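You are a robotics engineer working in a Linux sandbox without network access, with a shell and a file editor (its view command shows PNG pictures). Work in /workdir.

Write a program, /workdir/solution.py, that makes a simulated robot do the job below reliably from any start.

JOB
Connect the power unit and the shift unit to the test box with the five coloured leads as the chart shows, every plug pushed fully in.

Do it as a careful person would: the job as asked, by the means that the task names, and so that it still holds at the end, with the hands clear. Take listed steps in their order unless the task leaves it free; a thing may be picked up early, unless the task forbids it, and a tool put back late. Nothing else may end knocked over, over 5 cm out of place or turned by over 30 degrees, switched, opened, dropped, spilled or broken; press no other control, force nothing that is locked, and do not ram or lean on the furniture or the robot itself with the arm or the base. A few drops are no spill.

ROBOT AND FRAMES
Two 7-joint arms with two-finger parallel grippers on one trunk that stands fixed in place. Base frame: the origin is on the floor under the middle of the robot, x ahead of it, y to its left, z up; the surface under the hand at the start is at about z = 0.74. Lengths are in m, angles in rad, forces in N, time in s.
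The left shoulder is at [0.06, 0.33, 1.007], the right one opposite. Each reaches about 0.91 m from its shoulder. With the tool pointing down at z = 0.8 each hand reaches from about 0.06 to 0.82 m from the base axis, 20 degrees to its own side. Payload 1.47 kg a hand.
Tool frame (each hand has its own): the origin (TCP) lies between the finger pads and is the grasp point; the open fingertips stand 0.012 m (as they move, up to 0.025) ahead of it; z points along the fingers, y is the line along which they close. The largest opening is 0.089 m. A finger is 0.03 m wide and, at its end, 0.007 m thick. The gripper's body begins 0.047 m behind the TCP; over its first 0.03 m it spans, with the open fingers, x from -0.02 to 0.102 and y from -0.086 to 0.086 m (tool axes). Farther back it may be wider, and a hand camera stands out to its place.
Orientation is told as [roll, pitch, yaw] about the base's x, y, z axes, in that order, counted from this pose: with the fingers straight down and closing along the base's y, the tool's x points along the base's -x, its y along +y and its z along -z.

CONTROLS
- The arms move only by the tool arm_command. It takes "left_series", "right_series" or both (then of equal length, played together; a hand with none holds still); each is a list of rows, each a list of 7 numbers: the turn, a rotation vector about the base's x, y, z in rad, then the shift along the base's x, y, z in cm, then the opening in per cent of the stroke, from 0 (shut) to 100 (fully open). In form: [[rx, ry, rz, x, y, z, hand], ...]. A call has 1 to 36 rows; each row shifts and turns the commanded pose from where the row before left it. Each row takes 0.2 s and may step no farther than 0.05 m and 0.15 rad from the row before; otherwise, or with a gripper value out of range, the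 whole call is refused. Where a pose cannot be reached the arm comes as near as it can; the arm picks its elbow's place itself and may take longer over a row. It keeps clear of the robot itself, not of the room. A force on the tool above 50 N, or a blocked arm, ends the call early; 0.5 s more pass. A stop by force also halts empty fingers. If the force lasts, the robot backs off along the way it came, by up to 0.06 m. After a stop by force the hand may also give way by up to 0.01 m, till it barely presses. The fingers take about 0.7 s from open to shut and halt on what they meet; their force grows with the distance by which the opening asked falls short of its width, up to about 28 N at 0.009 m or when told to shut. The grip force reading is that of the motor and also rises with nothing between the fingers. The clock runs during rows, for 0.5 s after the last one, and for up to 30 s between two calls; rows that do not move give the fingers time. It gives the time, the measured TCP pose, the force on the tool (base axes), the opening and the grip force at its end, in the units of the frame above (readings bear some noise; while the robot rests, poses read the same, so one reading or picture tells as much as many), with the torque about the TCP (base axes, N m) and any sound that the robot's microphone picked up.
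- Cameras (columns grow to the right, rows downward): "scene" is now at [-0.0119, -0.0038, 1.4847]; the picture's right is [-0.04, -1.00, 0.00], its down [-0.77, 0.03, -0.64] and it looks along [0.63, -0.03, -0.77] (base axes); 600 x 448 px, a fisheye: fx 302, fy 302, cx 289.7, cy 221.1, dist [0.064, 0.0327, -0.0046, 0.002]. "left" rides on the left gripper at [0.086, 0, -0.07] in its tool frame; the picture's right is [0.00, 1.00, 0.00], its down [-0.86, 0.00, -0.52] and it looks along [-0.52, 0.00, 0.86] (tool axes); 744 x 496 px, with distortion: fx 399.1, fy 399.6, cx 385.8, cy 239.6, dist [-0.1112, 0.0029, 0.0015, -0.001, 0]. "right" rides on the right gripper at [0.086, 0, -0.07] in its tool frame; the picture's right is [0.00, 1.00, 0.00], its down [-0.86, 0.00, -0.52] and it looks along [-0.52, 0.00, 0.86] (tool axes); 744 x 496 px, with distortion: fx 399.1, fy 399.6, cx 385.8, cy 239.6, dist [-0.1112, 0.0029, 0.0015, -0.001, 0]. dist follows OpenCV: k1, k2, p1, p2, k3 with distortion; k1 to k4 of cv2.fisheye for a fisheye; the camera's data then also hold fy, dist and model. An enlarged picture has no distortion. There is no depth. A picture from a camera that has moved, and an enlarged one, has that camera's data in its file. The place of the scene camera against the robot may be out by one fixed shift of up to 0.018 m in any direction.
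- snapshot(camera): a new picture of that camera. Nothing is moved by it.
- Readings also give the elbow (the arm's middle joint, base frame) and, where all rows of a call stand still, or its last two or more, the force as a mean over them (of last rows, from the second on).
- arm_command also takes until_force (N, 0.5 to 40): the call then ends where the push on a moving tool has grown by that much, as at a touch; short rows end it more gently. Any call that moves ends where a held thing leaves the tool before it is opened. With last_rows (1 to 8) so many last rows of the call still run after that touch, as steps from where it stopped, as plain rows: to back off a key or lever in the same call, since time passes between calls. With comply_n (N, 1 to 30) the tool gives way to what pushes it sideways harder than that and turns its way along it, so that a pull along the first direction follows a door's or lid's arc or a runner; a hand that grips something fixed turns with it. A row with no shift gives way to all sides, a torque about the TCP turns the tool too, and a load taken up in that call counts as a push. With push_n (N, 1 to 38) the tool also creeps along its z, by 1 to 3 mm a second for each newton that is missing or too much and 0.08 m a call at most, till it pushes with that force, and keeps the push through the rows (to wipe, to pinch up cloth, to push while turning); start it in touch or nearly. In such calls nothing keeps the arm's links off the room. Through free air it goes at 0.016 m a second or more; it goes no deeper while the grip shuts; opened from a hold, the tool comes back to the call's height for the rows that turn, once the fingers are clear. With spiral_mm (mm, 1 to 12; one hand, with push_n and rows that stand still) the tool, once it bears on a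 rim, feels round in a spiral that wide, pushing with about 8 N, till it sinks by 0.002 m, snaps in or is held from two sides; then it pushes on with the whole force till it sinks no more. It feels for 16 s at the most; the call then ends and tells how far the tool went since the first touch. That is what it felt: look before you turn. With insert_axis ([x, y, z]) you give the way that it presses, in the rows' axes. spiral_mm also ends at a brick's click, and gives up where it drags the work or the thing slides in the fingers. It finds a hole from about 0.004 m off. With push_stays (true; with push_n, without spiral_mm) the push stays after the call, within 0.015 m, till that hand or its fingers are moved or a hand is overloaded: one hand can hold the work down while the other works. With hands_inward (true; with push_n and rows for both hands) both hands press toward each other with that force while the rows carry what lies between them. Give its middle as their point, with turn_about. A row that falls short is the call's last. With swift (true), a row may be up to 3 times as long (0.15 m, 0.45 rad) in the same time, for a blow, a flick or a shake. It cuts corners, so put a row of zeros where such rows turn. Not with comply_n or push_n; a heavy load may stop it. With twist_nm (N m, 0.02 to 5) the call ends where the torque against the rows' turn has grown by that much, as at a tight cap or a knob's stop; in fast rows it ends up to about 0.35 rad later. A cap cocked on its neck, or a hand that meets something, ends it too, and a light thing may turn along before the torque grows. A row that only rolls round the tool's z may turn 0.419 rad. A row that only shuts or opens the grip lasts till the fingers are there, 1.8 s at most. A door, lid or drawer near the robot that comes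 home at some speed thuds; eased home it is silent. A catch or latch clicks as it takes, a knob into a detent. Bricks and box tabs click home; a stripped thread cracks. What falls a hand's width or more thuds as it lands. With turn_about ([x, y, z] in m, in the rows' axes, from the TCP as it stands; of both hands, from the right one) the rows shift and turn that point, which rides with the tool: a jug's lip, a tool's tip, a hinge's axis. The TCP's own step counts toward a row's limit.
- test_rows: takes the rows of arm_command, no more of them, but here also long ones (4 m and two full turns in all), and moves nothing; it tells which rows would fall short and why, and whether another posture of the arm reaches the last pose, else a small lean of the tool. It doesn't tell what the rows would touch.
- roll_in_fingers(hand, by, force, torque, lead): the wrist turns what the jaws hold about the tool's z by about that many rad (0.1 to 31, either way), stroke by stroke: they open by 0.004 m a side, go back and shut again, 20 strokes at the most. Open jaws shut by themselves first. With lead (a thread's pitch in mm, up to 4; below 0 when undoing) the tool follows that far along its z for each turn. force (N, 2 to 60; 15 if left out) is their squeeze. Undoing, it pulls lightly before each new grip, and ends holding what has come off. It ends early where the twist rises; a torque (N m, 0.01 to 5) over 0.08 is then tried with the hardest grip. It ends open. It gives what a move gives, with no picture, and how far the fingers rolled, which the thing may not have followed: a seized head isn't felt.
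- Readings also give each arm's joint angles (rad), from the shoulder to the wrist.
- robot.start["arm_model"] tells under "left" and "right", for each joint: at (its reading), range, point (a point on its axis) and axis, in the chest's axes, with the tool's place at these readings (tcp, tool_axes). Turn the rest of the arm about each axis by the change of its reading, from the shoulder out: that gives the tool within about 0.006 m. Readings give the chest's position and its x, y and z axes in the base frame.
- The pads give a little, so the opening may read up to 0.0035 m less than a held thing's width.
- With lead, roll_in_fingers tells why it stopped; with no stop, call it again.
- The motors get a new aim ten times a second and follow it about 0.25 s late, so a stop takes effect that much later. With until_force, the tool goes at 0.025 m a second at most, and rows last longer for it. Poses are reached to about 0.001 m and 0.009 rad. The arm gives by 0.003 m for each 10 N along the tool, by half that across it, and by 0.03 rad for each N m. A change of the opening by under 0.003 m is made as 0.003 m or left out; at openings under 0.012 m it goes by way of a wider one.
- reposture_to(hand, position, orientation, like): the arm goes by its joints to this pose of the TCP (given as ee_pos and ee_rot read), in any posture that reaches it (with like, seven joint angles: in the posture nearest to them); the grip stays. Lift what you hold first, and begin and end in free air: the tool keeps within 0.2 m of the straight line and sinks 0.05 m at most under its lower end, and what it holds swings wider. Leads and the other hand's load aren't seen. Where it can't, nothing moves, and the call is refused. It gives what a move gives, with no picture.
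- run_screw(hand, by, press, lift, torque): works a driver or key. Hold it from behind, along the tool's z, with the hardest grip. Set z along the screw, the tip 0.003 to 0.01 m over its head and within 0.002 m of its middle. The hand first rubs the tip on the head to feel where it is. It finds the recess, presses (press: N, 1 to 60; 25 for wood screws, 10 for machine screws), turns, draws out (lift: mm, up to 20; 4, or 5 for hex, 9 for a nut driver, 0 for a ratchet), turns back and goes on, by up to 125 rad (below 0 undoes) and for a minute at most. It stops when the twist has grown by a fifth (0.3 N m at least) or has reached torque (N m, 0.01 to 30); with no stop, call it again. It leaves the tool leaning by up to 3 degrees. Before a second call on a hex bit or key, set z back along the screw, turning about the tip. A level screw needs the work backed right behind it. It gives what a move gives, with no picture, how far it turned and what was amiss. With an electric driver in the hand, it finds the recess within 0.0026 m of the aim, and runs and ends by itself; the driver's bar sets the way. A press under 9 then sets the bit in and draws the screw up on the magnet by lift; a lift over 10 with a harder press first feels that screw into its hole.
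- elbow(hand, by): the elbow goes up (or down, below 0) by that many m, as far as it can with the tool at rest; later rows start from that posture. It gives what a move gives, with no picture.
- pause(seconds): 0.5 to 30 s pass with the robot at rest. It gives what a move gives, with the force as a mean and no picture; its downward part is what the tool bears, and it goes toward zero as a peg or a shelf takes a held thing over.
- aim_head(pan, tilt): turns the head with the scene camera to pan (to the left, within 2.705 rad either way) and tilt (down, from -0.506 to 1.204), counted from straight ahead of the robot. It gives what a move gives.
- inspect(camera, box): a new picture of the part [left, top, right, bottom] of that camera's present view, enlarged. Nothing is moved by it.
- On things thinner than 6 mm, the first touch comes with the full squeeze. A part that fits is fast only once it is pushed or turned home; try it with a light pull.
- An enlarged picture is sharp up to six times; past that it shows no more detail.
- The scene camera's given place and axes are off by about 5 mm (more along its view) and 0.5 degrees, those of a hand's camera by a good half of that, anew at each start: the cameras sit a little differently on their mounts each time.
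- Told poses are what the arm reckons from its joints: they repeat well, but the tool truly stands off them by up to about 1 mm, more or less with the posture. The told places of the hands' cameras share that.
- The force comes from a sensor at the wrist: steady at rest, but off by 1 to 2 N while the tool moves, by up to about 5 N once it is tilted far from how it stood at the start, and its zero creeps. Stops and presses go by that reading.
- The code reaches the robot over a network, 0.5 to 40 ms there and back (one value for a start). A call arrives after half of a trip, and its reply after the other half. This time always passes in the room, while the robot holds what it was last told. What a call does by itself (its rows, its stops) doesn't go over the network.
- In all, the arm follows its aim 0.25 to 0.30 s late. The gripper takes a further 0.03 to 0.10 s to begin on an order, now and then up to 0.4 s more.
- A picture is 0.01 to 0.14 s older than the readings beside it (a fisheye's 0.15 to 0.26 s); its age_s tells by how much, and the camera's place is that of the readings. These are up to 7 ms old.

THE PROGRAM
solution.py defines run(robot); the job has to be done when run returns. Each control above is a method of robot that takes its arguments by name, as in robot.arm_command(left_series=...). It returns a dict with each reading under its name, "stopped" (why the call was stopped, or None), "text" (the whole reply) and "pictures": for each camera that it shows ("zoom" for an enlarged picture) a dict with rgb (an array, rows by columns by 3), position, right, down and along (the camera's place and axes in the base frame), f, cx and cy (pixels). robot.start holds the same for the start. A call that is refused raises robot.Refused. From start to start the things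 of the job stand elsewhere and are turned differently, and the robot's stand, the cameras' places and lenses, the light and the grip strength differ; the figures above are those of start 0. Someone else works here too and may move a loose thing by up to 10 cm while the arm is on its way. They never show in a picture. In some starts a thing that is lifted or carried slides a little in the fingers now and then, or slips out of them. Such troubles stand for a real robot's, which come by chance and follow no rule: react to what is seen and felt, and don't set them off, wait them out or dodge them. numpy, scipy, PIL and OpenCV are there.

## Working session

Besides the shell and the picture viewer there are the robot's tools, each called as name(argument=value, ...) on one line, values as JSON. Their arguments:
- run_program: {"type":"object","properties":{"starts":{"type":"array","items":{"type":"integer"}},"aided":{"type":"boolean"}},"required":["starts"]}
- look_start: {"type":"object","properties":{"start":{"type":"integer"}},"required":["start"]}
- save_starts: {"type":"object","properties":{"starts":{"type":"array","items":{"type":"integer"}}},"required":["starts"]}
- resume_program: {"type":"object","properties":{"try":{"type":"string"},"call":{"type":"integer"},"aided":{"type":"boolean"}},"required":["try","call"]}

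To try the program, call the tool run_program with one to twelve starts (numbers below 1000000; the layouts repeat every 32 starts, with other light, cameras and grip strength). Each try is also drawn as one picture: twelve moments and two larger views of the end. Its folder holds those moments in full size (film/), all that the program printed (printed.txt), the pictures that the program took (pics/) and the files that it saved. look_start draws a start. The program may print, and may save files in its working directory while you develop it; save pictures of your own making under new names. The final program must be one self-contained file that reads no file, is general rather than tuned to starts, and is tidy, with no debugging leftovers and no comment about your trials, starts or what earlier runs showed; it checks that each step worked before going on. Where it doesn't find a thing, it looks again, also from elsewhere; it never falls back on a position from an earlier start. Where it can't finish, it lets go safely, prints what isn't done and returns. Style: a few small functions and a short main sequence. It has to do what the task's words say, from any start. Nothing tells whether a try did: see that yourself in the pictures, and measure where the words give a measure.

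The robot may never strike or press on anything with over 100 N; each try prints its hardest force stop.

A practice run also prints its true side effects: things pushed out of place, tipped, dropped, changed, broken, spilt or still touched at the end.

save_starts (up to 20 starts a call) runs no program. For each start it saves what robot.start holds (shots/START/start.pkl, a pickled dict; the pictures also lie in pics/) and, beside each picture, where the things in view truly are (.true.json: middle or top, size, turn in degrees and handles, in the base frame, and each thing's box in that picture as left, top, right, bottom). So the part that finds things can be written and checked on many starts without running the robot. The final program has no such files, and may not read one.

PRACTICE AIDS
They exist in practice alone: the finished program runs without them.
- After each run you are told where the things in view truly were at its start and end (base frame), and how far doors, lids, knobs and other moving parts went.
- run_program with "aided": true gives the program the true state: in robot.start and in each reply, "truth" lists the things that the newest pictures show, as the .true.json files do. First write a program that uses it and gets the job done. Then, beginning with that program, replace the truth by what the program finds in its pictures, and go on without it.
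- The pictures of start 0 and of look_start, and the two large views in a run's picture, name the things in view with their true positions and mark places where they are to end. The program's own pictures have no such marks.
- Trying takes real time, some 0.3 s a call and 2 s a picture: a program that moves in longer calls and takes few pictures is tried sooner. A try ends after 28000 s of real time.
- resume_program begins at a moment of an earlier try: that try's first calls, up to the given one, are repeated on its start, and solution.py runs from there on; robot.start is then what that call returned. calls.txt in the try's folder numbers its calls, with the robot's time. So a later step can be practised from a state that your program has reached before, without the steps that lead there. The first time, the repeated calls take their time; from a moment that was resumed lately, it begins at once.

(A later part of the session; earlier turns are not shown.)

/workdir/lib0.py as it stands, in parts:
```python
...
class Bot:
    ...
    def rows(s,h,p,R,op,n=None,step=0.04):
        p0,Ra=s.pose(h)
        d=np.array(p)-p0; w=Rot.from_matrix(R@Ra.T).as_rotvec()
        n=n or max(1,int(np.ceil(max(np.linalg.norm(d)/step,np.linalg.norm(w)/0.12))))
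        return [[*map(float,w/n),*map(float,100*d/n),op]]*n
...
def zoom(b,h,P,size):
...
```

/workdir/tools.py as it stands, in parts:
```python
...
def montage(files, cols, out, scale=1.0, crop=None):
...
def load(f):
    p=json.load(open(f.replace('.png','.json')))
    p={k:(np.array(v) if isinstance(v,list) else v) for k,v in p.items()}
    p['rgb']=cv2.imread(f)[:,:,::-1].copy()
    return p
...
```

run_program(starts=[1,2,5,6,7,8,11,13,14,16,18,19])

```text
start 1: the program ran to its end; ended at 18 s after 15 calls; force stops 0; side effects: none; picture: runs/009_start1/film.png
truly, at the start (base frame, m): red lead middle [0.33, 0.372, 0.743]; red plug middle [0.442, 0.321, 0.747], turned -128.0 degrees; red plug middle [0.408, 0.276, 0.747], turned -128.0 degrees; yellow lead middle [0.296, 0.19, 0.743]; yellow plug middle [0.418, 0.177, 0.747], turned -109.0 degrees; yellow plug middle [0.399, 0.124, 0.747], turned -109.0 degrees; blue lead middle [0.282, 0.014, 0.743]; blue plug middle [0.406, 0.014, 0.747], turned -77.0 degrees; blue plug middle [0.393, 0.068, 0.747], turned -77.0 degrees; white lead middle [0.267, -0.114, 0.744]; white plug middle [0.39, -0.117, 0.748], turned -78.0 degrees; white plug middle [0.379, -0.062, 0.747], turned -80.0 degrees; black lead middle [0.304, -0.166, 0.744]; black plug middle [0.392, -0.252, 0.747], turned -120.0 degrees; black plug middle [0.422, -0.204, 0.747], turned -122.0 degrees
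truly, at the end (base frame, m): red lead middle [0.33, 0.372, 0.743]; red plug middle [0.442, 0.321, 0.747], turned -128.0 degrees; red plug middle [0.408, 0.276, 0.747], turned -128.0 degrees; yellow lead middle [0.296, 0.19, 0.743]; yellow plug middle [0.418, 0.177, 0.747], turned -109.0 degrees; yellow plug middle [0.399, 0.124, 0.747], turned -109.0 degrees; blue lead middle [0.282, 0.014, 0.743]; blue plug middle [0.406, 0.014, 0.747], turned -77.0 degrees; blue plug middle [0.393, 0.068, 0.747], turned -77.0 degrees; white lead middle [0.267, -0.114, 0.744]; white plug middle [0.39, -0.117, 0.748], turned -78.0 degrees; white plug middle [0.379, -0.062, 0.747], turned -80.0 degrees; black lead middle [0.304, -0.166, 0.744]; black plug middle [0.392, -0.252, 0.747], turned -120.0 degrees; black plug middle [0.422, -0.204, 0.747], turned -122.0 degrees
0.78 times; it has an f, cx and cy of its own
0.79 times; it has an f, cx and cy of its own (500, 744, 3)

start 2: the program ran to its end; ended at 20 s after 15 calls; force stops 0; side effects: none; picture: runs/009_start2/film.png
truly, at the start (base frame, m): red lead middle [0.385, 0.234, 0.743]; red plug middle [0.506, 0.215, 0.747], turned -112.0 degrees; red plug middle [0.485, 0.163, 0.747], turned -112.0 degrees; yellow lead middle [0.357, 0.09, 0.743]; yellow plug middle [0.48, 0.086, 0.747], turned -105.0 degrees; yellow plug middle [0.465, 0.032, 0.747], turned -105.0 degrees; blue lead middle [0.313, -0.031, 0.743]; blue plug middle [0.422, -0.089, 0.747], turned -105.0 degrees; blue plug middle [0.436, -0.034, 0.747], turned -105.0 degrees; white lead middle [0.315, -0.143, 0.743]; white plug middle [0.422, -0.203, 0.747], turned -106.0 degrees; white plug middle [0.438, -0.149, 0.747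], turned -106.0 degrees; black lead middle [0.378, -0.326, 0.743]; black plug middle [0.497, -0.357, 0.747], turned -91.0 degrees; black plug middle [0.498, -0.301, 0.747], turned -91.0 degrees
truly, at the end (base frame, m): red lead middle [0.385, 0.234, 0.743]; red plug middle [0.506, 0.215, 0.747], turned -112.0 degrees; red plug middle [0.485, 0.163, 0.747], turned -112.0 degrees; yellow lead middle [0.357, 0.09, 0.743]; yellow plug middle [0.48, 0.086, 0.747], turned -105.0 degrees; yellow plug middle [0.465, 0.032, 0.747], turned -105.0 degrees; blue lead middle [0.313, -0.031, 0.743]; blue plug middle [0.422, -0.089, 0.747], turned -105.0 degrees; blue plug middle [0.436, -0.034, 0.747], turned -105.0 degrees; white lead middle [0.315, -0.143, 0.743]; white plug middle [0.422, -0.203, 0.747], turned -106.0 degrees; white plug middle [0.438, -0.149, 0.747], turned -106.0 degrees; black lead middle [0.378, -0.326, 0.743]; black plug middle [0.497, -0.357, 0.747], turned -91.0 degrees; black plug middle [0.498, -0.301, 0.747], turned -91.0 degrees
0.78 times; it has an f, cx and cy of its own
0.79 times; it has an f, cx and cy of its own (500, 744, 3)

start 5: the program ran to its end; ended at 18 s after 15 calls; force stops 0; side effects: none; picture: runs/009_start5/film.png
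truly, at the start (base frame, m): red lead middle [0.332, 0.051, 0.743]; red plug middle [0.453, 0.073, 0.747], turned -93.0 degrees; red plug middle [0.45, 0.017, 0.747], turned -93.0 degrees; yellow lead middle [0.406, 0.056, 0.751]; yellow plug middle [0.524, 0.077, 0.747], turned -94.0 degrees; yellow plug middle [0.52, 0.021, 0.747], turned -95.0 degrees; blue lead middle [0.403, -0.067, 0.743]; blue plug middle [0.496, -0.147, 0.747], turned -118.0 degrees; blue plug middle [0.522, -0.098, 0.747], turned -118.0 degrees; white lead middle [0.411, -0.206, 0.743]; white plug middle [0.526, -0.249, 0.747], turned -97.0 degrees; white plug middle [0.533, -0.194, 0.747], turned -97.0 degrees; black lead middle [0.411, -0.441, 0.743]; black plug middle [0.532, -0.417, 0.747], turned -66.0 degrees; black plug middle [0.509, -0.366, 0.747], turned -65.0 degrees
truly, at the end (base frame, m): red lead middle [0.332, 0.051, 0.743]; red plug middle [0.453, 0.073, 0.747], turned -93.0 degrees; red plug middle [0.45, 0.017, 0.747], turned -93.0 degrees; yellow lead middle [0.406, 0.056, 0.751]; yellow plug middle [0.524, 0.077, 0.747], turned -94.0 degrees; yellow plug middle [0.52, 0.021, 0.747], turned -95.0 degrees; blue lead middle [0.403, -0.067, 0.743]; blue plug middle [0.496, -0.147, 0.747], turned -118.0 degrees; blue plug middle [0.522, -0.098, 0.747], turned -118.0 degrees; white lead middle [0.411, -0.206, 0.743]; white plug middle [0.526, -0.249, 0.747], turned -97.0 degrees; white plug middle [0.533, -0.194, 0.747], turned -97.0 degrees; black lead middle [0.411, -0.441, 0.743]; black plug middle [0.532, -0.417, 0.747], turned -66.0 degrees; black plug middle [0.509, -0.366, 0.747], turned -65.0 degrees
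0.78 times; it has an f, cx and cy of its own
0.79 times; it has an f, cx and cy of its own (500, 744, 3)

start 6: the program ran to its end; ended at 18 s after 15 calls; force stops 0; side effects: none; picture: runs/009_start6/film.png
truly, at the start (base frame, m): red lead middle [0.378, 0.205, 0.743]; red plug middle [0.477, 0.279, 0.747], turned -66.0 degrees; red plug middle [0.499, 0.227, 0.747], turned -66.0 degrees; yellow lead middle [0.283, 0.059, 0.744]; yellow plug middle [0.405, 0.076, 0.747], turned -94.0 degrees; yellow plug middle [0.399, 0.021, 0.747], turned -96.0 degrees; blue lead middle [0.364, 0.088, 0.743]; blue plug middle [0.479, 0.044, 0.747], turned -98.0 degrees; blue plug middle [0.487, 0.099, 0.747], turned -98.0 degrees; white lead middle [0.309, -0.149, 0.743]; white plug middle [0.427, -0.182, 0.747], turned -92.0 degrees; white plug middle [0.429, -0.126, 0.747], turned -92.0 degrees; black lead middle [0.26, -0.259, 0.743]; black plug middle [0.373, -0.308, 0.747], turned -100.0 degrees; black plug middle [0.383, -0.253, 0.747], turned -100.0 degrees
truly, at the end (base frame, m): red lead middle [0.378, 0.205, 0.743]; red plug middle [0.477, 0.279, 0.747], turned -66.0 degrees; red plug middle [0.499, 0.227, 0.747], turned -66.0 degrees; yellow lead middle [0.283, 0.059, 0.744]; yellow plug middle [0.405, 0.076, 0.747], turned -94.0 degrees; yellow plug middle [0.399, 0.021, 0.747], turned -96.0 degrees; blue lead middle [0.364, 0.088, 0.743]; blue plug middle [0.479, 0.044, 0.747], turned -98.0 degrees; blue plug middle [0.487, 0.099, 0.747], turned -98.0 degrees; white lead middle [0.309, -0.149, 0.743]; white plug middle [0.427, -0.182, 0.747], turned -92.0 degrees; white plug middle [0.429, -0.126, 0.747], turned -92.0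 degrees; black lead middle [0.26, -0.259, 0.743]; black plug middle [0.373, -0.308, 0.747], turned -100.0 degrees; black plug middle [0.383, -0.253, 0.747], turned -100.0 degrees
0.78 times; it has an f, cx and cy of its own
0.79 times; it has an f, cx and cy of its own (500, 744, 3)

start 7: the program ran to its end; ended at 19 s after 15 calls; force stops 0; side effects: none; picture: runs/009_start7/film.png
truly, at the start (base frame, m): red lead middle [0.256, 0.202, 0.744]; red plug middle [0.367, 0.261, 0.747], turned -72.0 degrees; red plug middle [0.367, 0.232, 0.747], turned -59.0 degrees; yellow lead middle [0.298, 0.14, 0.745]; yellow plug middle [0.42, 0.14, 0.747], turned -99.0 degrees; yellow plug middle [0.407, 0.088, 0.747], turned -106.0 degrees; blue lead middle [0.294, -0.002, 0.743]; blue plug middle [0.412, -0.038, 0.747], turned -94.0 degrees; blue plug middle [0.415, 0.018, 0.747], turned -94.0 degrees; white lead middle [0.276, -0.152, 0.743]; white plug middle [0.399, -0.149, 0.747], turned -75.0 degrees; white plug middle [0.385, -0.095, 0.747], turned -75.0 degrees; black lead middle [0.257, -0.28, 0.743]; black plug middle [0.377, -0.254, 0.747], turned -65.0 degrees; black plug middle [0.353, -0.204, 0.747], turned -65.0 degrees
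truly, at the end (base frame, m): red lead middle [0.256, 0.202, 0.744]; red plug middle [0.367, 0.261, 0.747], turned -72.0 degrees; red plug middle [0.367, 0.232, 0.747], turned -59.0 degrees; yellow lead middle [0.298, 0.14, 0.745]; yellow plug middle [0.42, 0.14, 0.747], turned -99.0 degrees; yellow plug middle [0.407, 0.088, 0.747], turned -106.0 degrees; blue lead middle [0.294, -0.002, 0.743]; blue plug middle [0.412, -0.038, 0.747], turned -94.0 degrees; blue plug middle [0.415, 0.018, 0.747], turned -94.0 degrees; white lead middle [0.276, -0.152, 0.743]; white plug middle [0.399, -0.149, 0.747], turned -75.0 degrees; white plug middle [0.385, -0.095, 0.747], turned -75.0 degrees; black lead middle [0.257, -0.28, 0.743]; black plug middle [0.377, -0.254, 0.747], turned -65.0 degrees; black plug middle [0.353, -0.204, 0.747], turned -65.0 degrees
0.78 times; it has an f, cx and cy of its own
0.79 times; it has an f, cx and cy of its own (500, 744, 3)

start 8: the program ran to its end; ended at 18 s after 15 calls; force stops 0; side effects: none; picture: runs/009_start8/film.png
truly, at the start (base frame, m): red lead middle [0.312, 0.219, 0.743]; red plug middle [0.402, 0.304, 0.747], turned -60.0 degrees; red plug middle [0.43, 0.255, 0.747], turned -60.0 degrees; yellow lead middle [0.258, 0.082, 0.743]; yellow plug middle [0.363, 0.146, 0.747], turned -72.0 degrees; yellow plug middle [0.38, 0.093, 0.747], turned -72.0 degrees; blue lead middle [0.26, -0.028, 0.761]; blue plug middle [0.378, -0.008, 0.749], turned -65.0 degrees; blue plug middle [0.358, 0.043, 0.75], turned -143.0 degrees; white lead middle [0.303, -0.047, 0.743]; white plug middle [0.401, -0.122, 0.747], turned -112.0 degrees; white plug middle [0.424, -0.07, 0.747], turned -115.0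 degrees; black lead middle [0.248, -0.231, 0.743]; black plug middle [0.365, -0.269, 0.747], turned -95.0 degrees; black plug middle [0.37, -0.213, 0.747], turned -95.0 degrees
truly, at the end (base frame, m): red lead middle [0.312, 0.219, 0.743]; red plug middle [0.402, 0.304, 0.747], turned -60.0 degrees; red plug middle [0.43, 0.255, 0.747], turned -60.0 degrees; yellow lead middle [0.258, 0.082, 0.743]; yellow plug middle [0.363, 0.146, 0.747], turned -72.0 degrees; yellow plug middle [0.38, 0.093, 0.747], turned -72.0 degrees; blue lead middle [0.26, -0.028, 0.761]; blue plug middle [0.378, -0.008, 0.749], turned -65.0 degrees; blue plug middle [0.358, 0.043, 0.75], turned -143.0 degrees; white lead middle [0.303, -0.047, 0.743]; white plug middle [0.401, -0.122, 0.747], turned -112.0 degrees; white plug middle [0.424, -0.07, 0.747], turned -115.0 degrees; black lead middle [0.248, -0.231, 0.743]; black plug middle [0.365, -0.269, 0.747], turned -95.0 degrees; black plug middle [0.37, -0.213, 0.747], turned -95.0 degrees
0.78 times; it has an f, cx and cy of its own
0.79 times; it has an f, cx and cy of its own (500, 744, 3)

start 11: the program ran to its end; ended at 18 s after 15 calls; force stops 0; side effects: none; picture: runs/009_start11/film.png
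truly, at the start (base frame, m): red lead middle [0.304, 0.197, 0.743]; red plug middle [0.421, 0.232, 0.747], turned -84.0 degrees; red plug middle [0.426, 0.177, 0.747], turned -89.0 degrees; yellow lead middle [0.314, 0.104, 0.743]; yellow plug middle [0.436, 0.086, 0.747], turned -112.0 degrees; yellow plug middle [0.416, 0.037, 0.747], turned -112.0 degrees; blue lead middle [0.277, -0.092, 0.743]; blue plug middle [0.4, -0.097, 0.747], turned -79.0 degrees; blue plug middle [0.389, -0.042, 0.747], turned -79.0 degrees; white lead middle [0.265, -0.238, 0.746]; white plug middle [0.383, -0.207, 0.748], turned -60.0 degrees; white plug middle [0.358, -0.156, 0.747], turned -62.0 degrees; black lead middle [0.257, -0.27, 0.743]; black plug middle [0.378, -0.305, 0.747], turned -96.0 degrees; black plug middle [0.372, -0.262, 0.747], turned -102.0 degrees
truly, at the end (base frame, m): red lead middle [0.304, 0.197, 0.743]; red plug middle [0.421, 0.232, 0.747], turned -84.0 degrees; red plug middle [0.426, 0.177, 0.747], turned -89.0 degrees; yellow lead middle [0.314, 0.104, 0.743]; yellow plug middle [0.436, 0.086, 0.747], turned -112.0 degrees; yellow plug middle [0.416, 0.037, 0.747], turned -112.0 degrees; blue lead middle [0.277, -0.092, 0.743]; blue plug middle [0.4, -0.097, 0.747], turned -79.0 degrees; blue plug middle [0.389, -0.042, 0.747], turned -79.0 degrees; white lead middle [0.265, -0.238, 0.746]; white plug middle [0.383, -0.207, 0.748], turned -60.0 degrees; white plug middle [0.358, -0.156, 0.747], turned -62.0 degrees; black lead middle [0.257, -0.27, 0.743]; black plug middle [0.378, -0.305, 0.747], turned -96.0 degrees; black plug middle [0.372, -0.262, 0.747], turned -102.0 degrees
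0.78 times; it has an f, cx and cy of its own
0.79 times; it has an f, cx and cy of its own (500, 744, 3)

start 13: the program ran to its end; ended at 18 s after 15 calls; force stops 0; side effects: none; picture: runs/009_start13/film.png
truly, at the start (base frame, m): red lead middle [0.281, 0.242, 0.743]; red plug middle [0.393, 0.291, 0.747], turned -79.0 degrees; red plug middle [0.404, 0.236, 0.747], turned -79.0 degrees; yellow lead middle [0.257, 0.12, 0.743]; yellow plug middle [0.378, 0.137, 0.747], turned -95.0 degrees; yellow plug middle [0.373, 0.081, 0.747], turned -95.0 degrees; blue lead middle [0.293, -0.034, 0.743]; blue plug middle [0.416, -0.037, 0.747], turned -79.0 degrees; blue plug middle [0.405, 0.018, 0.747], turned -79.0 degrees; white lead middle [0.325, -0.183, 0.743]; white plug middle [0.451, -0.172, 0.747], turned -72.0 degrees; white plug middle [0.427, -0.121, 0.747], turned -75.0 degrees; black lead middle [0.262, -0.213, 0.744]; black plug middle [0.385, -0.226, 0.747], turned -83.0 degrees; black plug middle [0.377, -0.172, 0.747], turned -82.0 degrees
truly, at the end (base frame, m): red lead middle [0.281, 0.242, 0.743]; red plug middle [0.393, 0.291, 0.747], turned -79.0 degrees; red plug middle [0.404, 0.236, 0.747], turned -79.0 degrees; yellow lead middle [0.257, 0.12, 0.743]; yellow plug middle [0.378, 0.137, 0.747], turned -95.0 degrees; yellow plug middle [0.373, 0.081, 0.747], turned -95.0 degrees; blue lead middle [0.293, -0.034, 0.743]; blue plug middle [0.416, -0.037, 0.747], turned -79.0 degrees; blue plug middle [0.405, 0.018, 0.747], turned -79.0 degrees; white lead middle [0.325, -0.183, 0.743]; white plug middle [0.451, -0.172, 0.747], turned -72.0 degrees; white plug middle [0.427, -0.121, 0.747], turned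 -75.0 degrees; black lead middle [0.262, -0.213, 0.744]; black plug middle [0.385, -0.226, 0.747], turned -83.0 degrees; black plug middle [0.377, -0.172, 0.747], turned -82.0 degrees
0.78 times; it has an f, cx and cy of its own
0.79 times; it has an f, cx and cy of its own (500, 744, 3)

start 14: the program ran to its end; ended at 19 s after 15 calls; force stops 0; side effects: none; picture: runs/009_start14/film.png
truly, at the start (base frame, m): red lead middle [0.353, 0.184, 0.743]; red plug middle [0.468, 0.229, 0.747], turned -82.0 degrees; red plug middle [0.476, 0.173, 0.747], turned -82.0 degrees; yellow lead middle [0.377, 0.061, 0.743]; yellow plug middle [0.486, 0.115, 0.747], turned -74.0 degrees; yellow plug middle [0.501, 0.062, 0.747], turned -81.0 degrees; blue lead middle [0.383, -0.059, 0.743]; blue plug middle [0.507, -0.07, 0.747], turned -81.0 degrees; blue plug middle [0.496, -0.014, 0.747], turned -85.0 degrees; white lead middle [0.408, -0.2, 0.744]; white plug middle [0.538, -0.193, 0.747], turned -78.0 degrees; white plug middle [0.508, -0.142, 0.747], turned -79.0 degrees; black lead middle [0.395, -0.239, 0.744]; black plug middle [0.499, -0.31, 0.747], turned -110.0 degrees; black plug middle [0.515, -0.25, 0.747], turned -111.0 degrees
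truly, at the end (base frame, m): red lead middle [0.353, 0.184, 0.743]; red plug middle [0.468, 0.229, 0.747], turned -82.0 degrees; red plug middle [0.476, 0.173, 0.747], turned -82.0 degrees; yellow lead middle [0.377, 0.061, 0.743]; yellow plug middle [0.486, 0.115, 0.747], turned -74.0 degrees; yellow plug middle [0.501, 0.062, 0.747], turned -81.0 degrees; blue lead middle [0.383, -0.059, 0.743]; blue plug middle [0.507, -0.07, 0.747], turned -81.0 degrees; blue plug middle [0.496, -0.014, 0.747], turned -85.0 degrees; white lead middle [0.408, -0.2, 0.744]; white plug middle [0.538, -0.193, 0.747], turned -78.0 degrees; white plug middle [0.508, -0.142, 0.747], turned -79.0 degrees; black lead middle [0.395, -0.239, 0.744]; black plug middle [0.499, -0.31, 0.747], turned -110.0 degrees; black plug middle [0.515, -0.25, 0.747], turned -111.0 degrees
0.78 times; it has an f, cx and cy of its own
0.79 times; it has an f, cx and cy of its own (500, 744, 3)

start 16: the program ran to its end; ended at 18 s after 15 calls; force stops 0; side effects: none; picture: runs/009_start16/film.png
truly, at the start (base frame, m): red lead middle [0.332, 0.187, 0.743]; red plug middle [0.455, 0.174, 0.747], turned -109.0 degrees; red plug middle [0.436, 0.121, 0.747], turned -109.0 degrees; yellow lead middle [0.293, 0.021, 0.743]; yellow plug middle [0.412, 0.049, 0.747], turned -90.0 degrees; yellow plug middle [0.412, -0.007, 0.747], turned -90.0 degrees; blue lead middle [0.261, -0.109, 0.743]; blue plug middle [0.375, -0.154, 0.747], turned -99.0 degrees; blue plug middle [0.383, -0.099, 0.747], turned -99.0 degrees; white lead middle [0.304, -0.218, 0.743]; white plug middle [0.423, -0.248, 0.747], turned -91.0 degrees; white plug middle [0.424, -0.192, 0.747], turned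 -91.0 degrees; black lead middle [0.328, -0.431, 0.743]; black plug middle [0.442, -0.386, 0.747], turned -55.0 degrees; black plug middle [0.411, -0.34, 0.747], turned -55.0 degrees
truly, at the end (base frame, m): red lead middle [0.332, 0.187, 0.743]; red plug middle [0.455, 0.174, 0.747], turned -109.0 degrees; red plug middle [0.436, 0.121, 0.747], turned -109.0 degrees; yellow lead middle [0.293, 0.021, 0.743]; yellow plug middle [0.412, 0.049, 0.747], turned -90.0 degrees; yellow plug middle [0.412, -0.007, 0.747], turned -90.0 degrees; blue lead middle [0.261, -0.109, 0.743]; blue plug middle [0.375, -0.154, 0.747], turned -99.0 degrees; blue plug middle [0.383, -0.099, 0.747], turned -99.0 degrees; white lead middle [0.304, -0.218, 0.743]; white plug middle [0.423, -0.248, 0.747], turned -91.0 degrees; white plug middle [0.424, -0.192, 0.747], turned -91.0 degrees; black lead middle [0.328, -0.431, 0.743]; black plug middle [0.442, -0.386, 0.747], turned -55.0 degrees; black plug middle [0.411, -0.34, 0.747], turned -55.0 degrees
0.78 times; it has an f, cx and cy of its own
0.79 times; it has an f, cx and cy of its own (500, 744, 3)

start 18: the program ran to its end; ended at 20 s after 15 calls; force stops 0; side effects: none; picture: runs/009_start18/film.png
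truly, at the start (base frame, m): red lead middle [0.315, 0.358, 0.743]; red plug middle [0.432, 0.393, 0.747], turned -86.0 degrees; red plug middle [0.436, 0.337, 0.747], turned -86.0 degrees; yellow lead middle [0.303, 0.163, 0.744]; yellow plug middle [0.417, 0.234, 0.747], turned -69.0 degrees; yellow plug middle [0.41, 0.174, 0.747], turned -61.0 degrees; blue lead middle [0.345, 0.1, 0.745]; blue plug middle [0.474, 0.077, 0.747], turned -89.0 degrees; blue plug middle [0.455, 0.131, 0.747], turned -93.0 degrees; white lead middle [0.348, 0.027, 0.745]; white plug middle [0.43, -0.065, 0.747], turned -127.0 degrees; white plug middle [0.462, -0.021, 0.747], turned -124.0 degrees; black lead middle [0.343, -0.161, 0.743]; black plug middle [0.455, -0.212, 0.747], turned -101.0 degrees; black plug middle [0.466, -0.157, 0.747], turned -101.0 degrees
truly, at the end (base frame, m): red lead middle [0.315, 0.358, 0.743]; red plug middle [0.432, 0.393, 0.747], turned -86.0 degrees; red plug middle [0.436, 0.337, 0.747], turned -86.0 degrees; yellow lead middle [0.303, 0.163, 0.744]; yellow plug middle [0.417, 0.234, 0.747], turned -69.0 degrees; yellow plug middle [0.41, 0.174, 0.747], turned -61.0 degrees; blue lead middle [0.345, 0.1, 0.745]; blue plug middle [0.474, 0.077, 0.747], turned -89.0 degrees; blue plug middle [0.455, 0.131, 0.747], turned -93.0 degrees; white lead middle [0.348, 0.027, 0.745]; white plug middle [0.43, -0.065, 0.747], turned -127.0 degrees; white plug middle [0.462, -0.021, 0.747], turned -124.0 degrees; black lead middle [0.343, -0.161, 0.743]; black plug middle [0.455, -0.212, 0.747], turned -101.0 degrees; black plug middle [0.466, -0.157, 0.747], turned -101.0 degrees
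0.78 times; it has an f, cx and cy of its own
0.79 times; it has an f, cx and cy of its own (500, 744, 3)

start 19: the program ran to its end; ended at 18 s after 15 calls; force stops 0; side effects: none; picture: runs/009_start19/film.png
truly, at the start (base frame, m): red lead middle [0.258, 0.302, 0.743]; red plug middle [0.38, 0.284, 0.747], turned -112.0 degrees; red plug middle [0.359, 0.232, 0.747], turned -112.0 degrees; yellow lead middle [0.331, 0.21, 0.743]; yellow plug middle [0.451, 0.224, 0.747], turned -123.0 degrees; yellow plug middle [0.421, 0.177, 0.747], turned -123.0 degrees; blue lead middle [0.311, -0.039, 0.744]; blue plug middle [0.427, 0.008, 0.747], turned -58.0 degrees; blue plug middle [0.39, 0.054, 0.747], turned -54.0 degrees; white lead middle [0.284, -0.071, 0.744]; white plug middle [0.396, -0.117, 0.747], turned -101.0 degrees; white plug middle [0.408, -0.064, 0.748], turned -98.0 degrees; black lead middle [0.248, -0.14, 0.743]; black plug middle [0.335, -0.227, 0.747], turned -122.0 degrees; black plug middle [0.365, -0.18, 0.747], turned -122.0 degrees
truly, at the end (base frame, m): red lead middle [0.258, 0.302, 0.743]; red plug middle [0.38, 0.284, 0.747], turned -112.0 degrees; red plug middle [0.359, 0.232, 0.747], turned -112.0 degrees; yellow lead middle [0.331, 0.21, 0.743]; yellow plug middle [0.451, 0.224, 0.747], turned -123.0 degrees; yellow plug middle [0.421, 0.177, 0.747], turned -123.0 degrees; blue lead middle [0.311, -0.039, 0.744]; blue plug middle [0.427, 0.008, 0.747], turned -58.0 degrees; blue plug middle [0.39, 0.054, 0.747], turned -54.0 degrees; white lead middle [0.284, -0.071, 0.744]; white plug middle [0.396, -0.117, 0.747], turned -101.0 degrees; white plug middle [0.408, -0.064, 0.748], turned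 -98.0 degrees; black lead middle [0.248, -0.14, 0.743]; black plug middle [0.335, -0.227, 0.747], turned -122.0 degrees; black plug middle [0.365, -0.18, 0.747], turned -122.0 degrees
0.78 times; it has an f, cx and cy of its own
0.79 times; it has an f, cx and cy of its own (500, 744, 3)
```

```bash
cd /workdir; ls runs/009_start5/pics/; python3 -c "
from tools import *
d='runs/009_start5/pics/'
fs=sorted(glob.glob(d+'*zoom.png'))
montage(fs[:4],2,'view/a.png')
for f in fs: print(open(f.replace('png','json')).read())
"
```

```text
000_left.json
000_left.png
000_right.json
000_right.png
000_scene.json
000_scene.png
006_scene.json
006_scene.png
007_zoom.json
007_zoom.png
010_zoom.json
010_zoom.png
015_zoom.json
015_zoom.png
016_zoom.json
016_zoom.png
017_zoom.json
017_zoom.png
{"position": [0.0021, -0.0002, 1.5076], "right": [-0.0016, -1.0, 0.0], "down": [-0.6037, 0.001, -0.7972], "along": [0.7972, -0.0013, -0.6037], "f": 539.4, "cx": 276.4, "cy": 302.2, "age_s": 0.191}
{"position": [0.2313, -0.0017, 1.0724], "right": [-0.0026, 1.0, -0.0007], "down": [0.7398, 0.0025, 0.6728], "along": [0.6728, 0.0011, -0.7399], "f": 310.5, "cx": 392.1, "cy": 242.0, "age_s": 0.039}
{"position": [0.3494, -0.1518, 1.099], "right": [0.0002, 1.0, -0.0001], "down": [0.9918, -0.0002, 0.1272], "along": [0.1272, -0.0001, -0.9918], "f": 310.5, "cx": 392.1, "cy": 242.0, "age_s": 0.045}
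{"position": [0.3494, 0.1519, 1.0972], "right": [-0.0045, 1.0, -0.0015], "down": [0.9918, 0.0046, 0.1276], "along": [0.1276, -0.0009, -0.9918], "f": 310.5, "cx": 392.1, "cy": 242.0, "age_s": 0.044}
{"position": [0.3494, 0.1519, 1.0972], "right": [-0.0045, 1.0, -0.0015], "down": [0.9918, 0.0046, 0.1276], "along": [0.1276, -0.0009, -0.9918], "f": 314.3, "cx": 392.0, "cy": 271.1, "age_s": 0.03}
```

View /workdir/view/a.png

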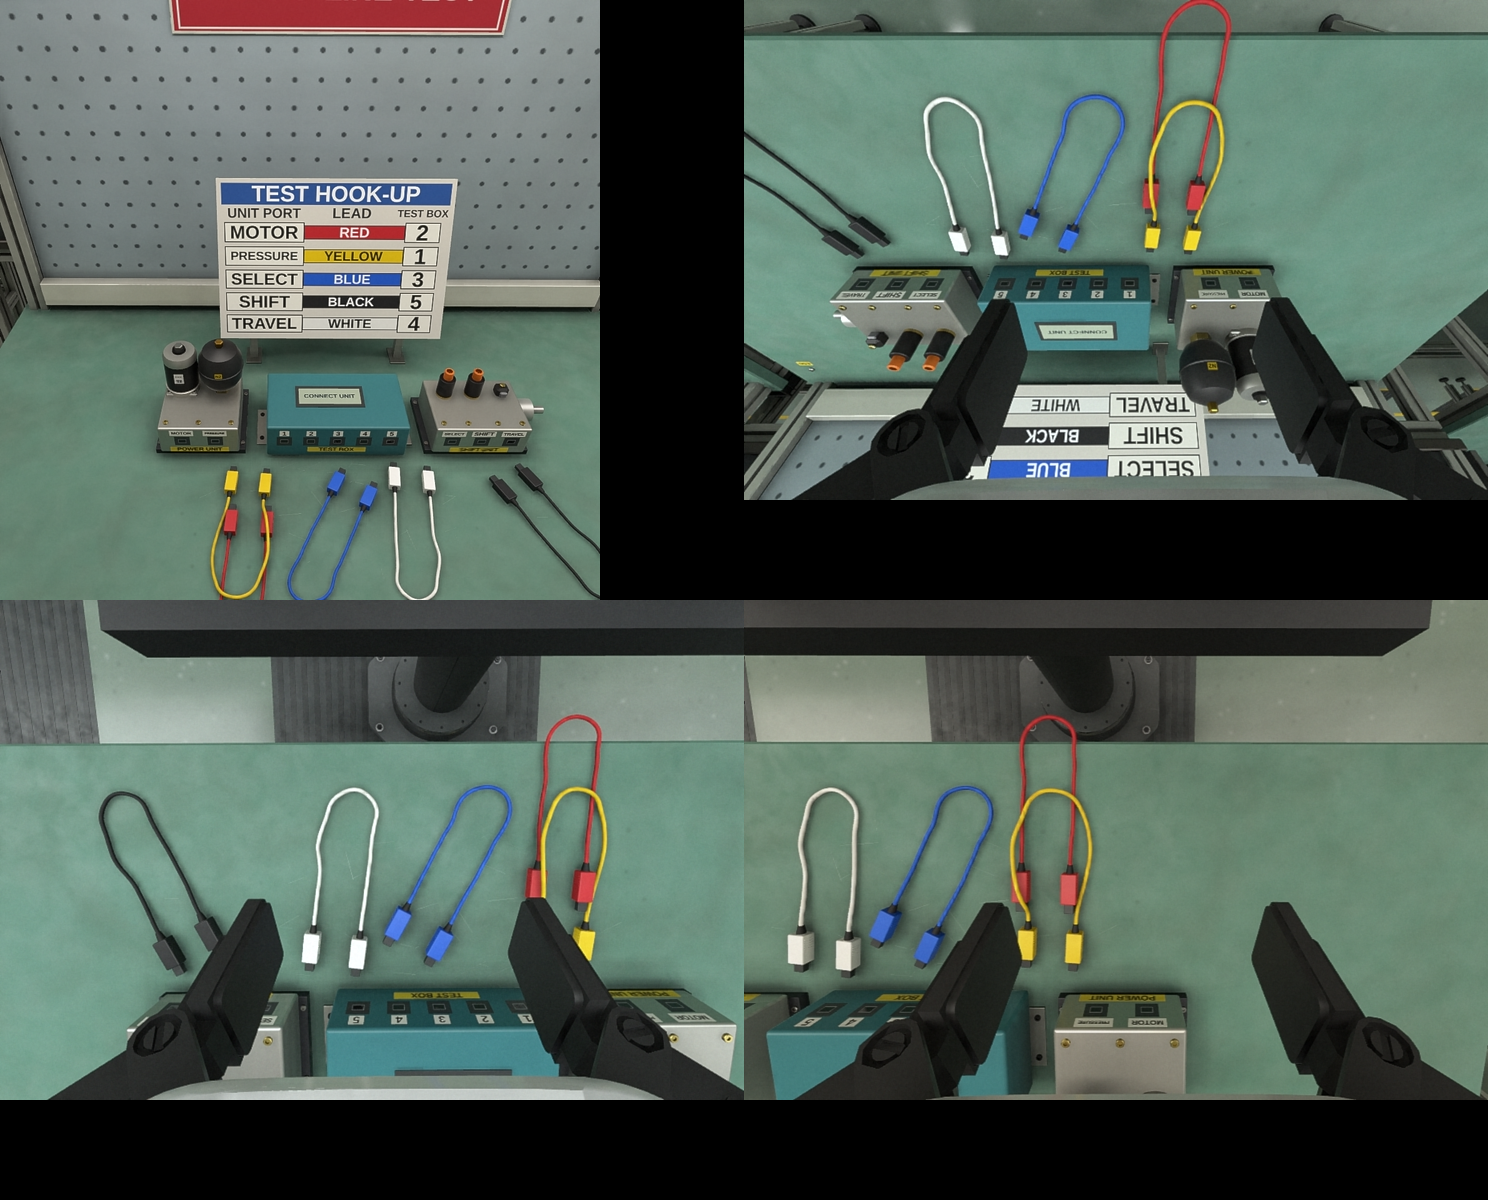

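```bash
cd /workdir; python3 -c "
from tools import *
fs=[sorted(glob.glob(d+'/pics/*zoom.png'))[0] for d in sorted(glob.glob('runs/009_*'))]
montage(fs,4,'view/a.png',0.75,(0,60,600,600))
"
```

```text
(no output)
```

View /workdir/view/a.png

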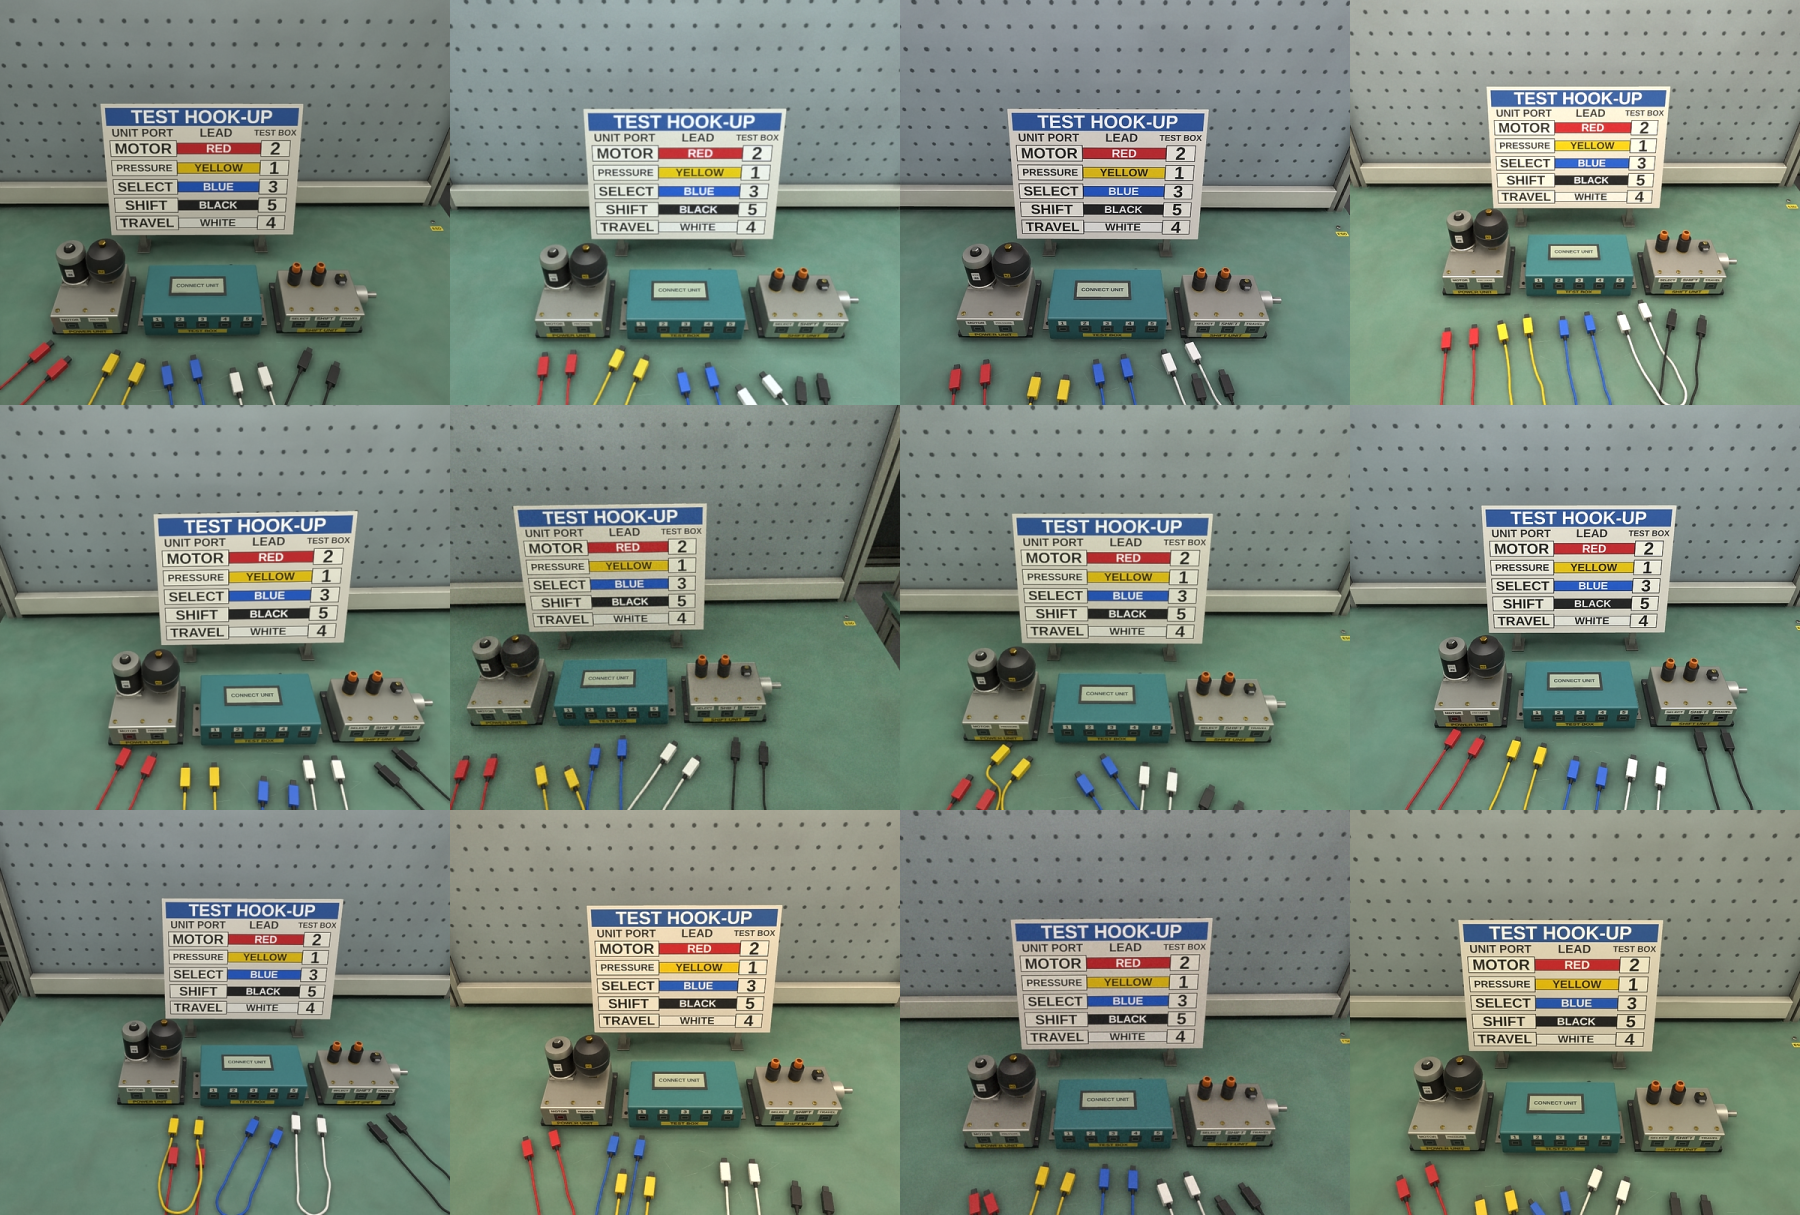

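```bash
cd /workdir; cat > core.py <<'EOF'
import cv2
import numpy as np
from scipy.optimize import least_squares, linear_sum_assignment
from scipy.spatial.transform import Rotation

BENCH = 0.74
UP = np.array([0.0, 0.0, 1.0])


class View:
    """An undistorted picture with its camera's place."""

    def __init__(self, picture):
        self.rgb = picture["rgb"].astype(np.float32)
        self.place = np.array(picture["position"])
        self.axes = np.column_stack([picture["right"], picture["down"], picture["along"]])
        self.f, self.middle = picture["f"], np.array([picture["cx"], picture["cy"]])

    def pixels(self, points):
        local = (points - self.place) @ self.axes
        return self.middle + self.f * local[..., :2] / np.maximum(local[..., 2:], 1e-6)

    def sample(self, image, points, outside=0.0):
        at = self.pixels(points).astype(np.float32)
        return cv2.remap(image, at[..., 0], at[..., 1], cv2.INTER_LINEAR, borderValue=(outside,) * 4)


def grid(origin, down, right, rows, columns):
    return origin + rows[:, None, None] * down + columns[None, :, None] * right
EOF
cat > t1.py <<'EOF'
from core import *
from tools import *
import re
np.set_printoptions(precision=2,suppress=True,linewidth=200)
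ims=[]
for d in sorted(glob.glob('runs/009_*')):
    fs=sorted(glob.glob(d+'/pics/*zoom.png'))
    v=View(load(fs[0]))
    G=grid(np.array([0,0,BENCH]),np.array([1,0,0]),np.array([0,1,0]),np.arange(0.36,0.80,0.002),np.arange(-0.36,0.36,0.002))
    L=np.log(cv2.GaussianBlur(v.rgb,(0,0),1)+4)
    M=v.sample(L,G,np.nan)
    mat=np.nanmedian(M[:60].reshape(-1,3),0)
    T=M-mat
    a=T[...,0]-T[...,1]; b=T[...,2]-T[...,1]
    teal=(a<-0.12)&(b>0.08)&(b<0.45)
    print(d,np.exp(mat),np.median(T[teal],0),np.median(a[teal]),np.median(b[teal]))
    ims.append(np.hstack([np.dstack([np.clip(128+200*x,0,255) for x in (b,a*0,a)]).astype(np.uint8),np.dstack([teal*255]*3).astype(np.uint8)])[::-1,::-1].copy())
montage(ims,2,'view/a.png')
EOF
python3 t1.py 2>&1 | grep -v Warn
```

```text
runs/009_start1 [ 90.81 113.35  96.2 ] [-0.32  0.03  0.18] -0.3454013 0.15375686
runs/009_start11 [111.26 143.34 125.28] [-0.33  0.02  0.18] -0.3497224 0.15650558
runs/009_start13 [ 97.35 120.94 109.5 ] [-0.29  0.04  0.19] -0.337368 0.14909935
runs/009_start14 [136.35 166.75 139.45] [-0.38 -0.06  0.1 ] -0.32544184 0.1502757
runs/009_start16 [103.76 129.32 110.42] [-0.32  0.03  0.18] -0.34059477 0.15444422
runs/009_start18 [ 98.14 124.63 104.95] [-0.33 -0.01  0.13] -0.31373024 0.14652061
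runs/009_start19 [103.23 129.67 108.46] [-0.31  0.01  0.17] -0.32232094 0.15267754
runs/009_start2 [112.2  140.85 122.71] [-0.36 -0.02  0.14] -0.3420291 0.15380669
runs/009_start5 [106.85 135.85 118.1 ] [-0.4  -0.08  0.08] -0.32918882 0.15248585
runs/009_start6 [122.96 145.01 114.32] [-0.37 -0.04  0.11] -0.33396888 0.15212512
runs/009_start7 [ 91.99 111.46  96.34] [-0.32  0.02  0.18] -0.33649135 0.15296412
runs/009_start8 [107.01 127.57 100.68] [-0.29  0.03  0.18] -0.32255173 0.15214539
```

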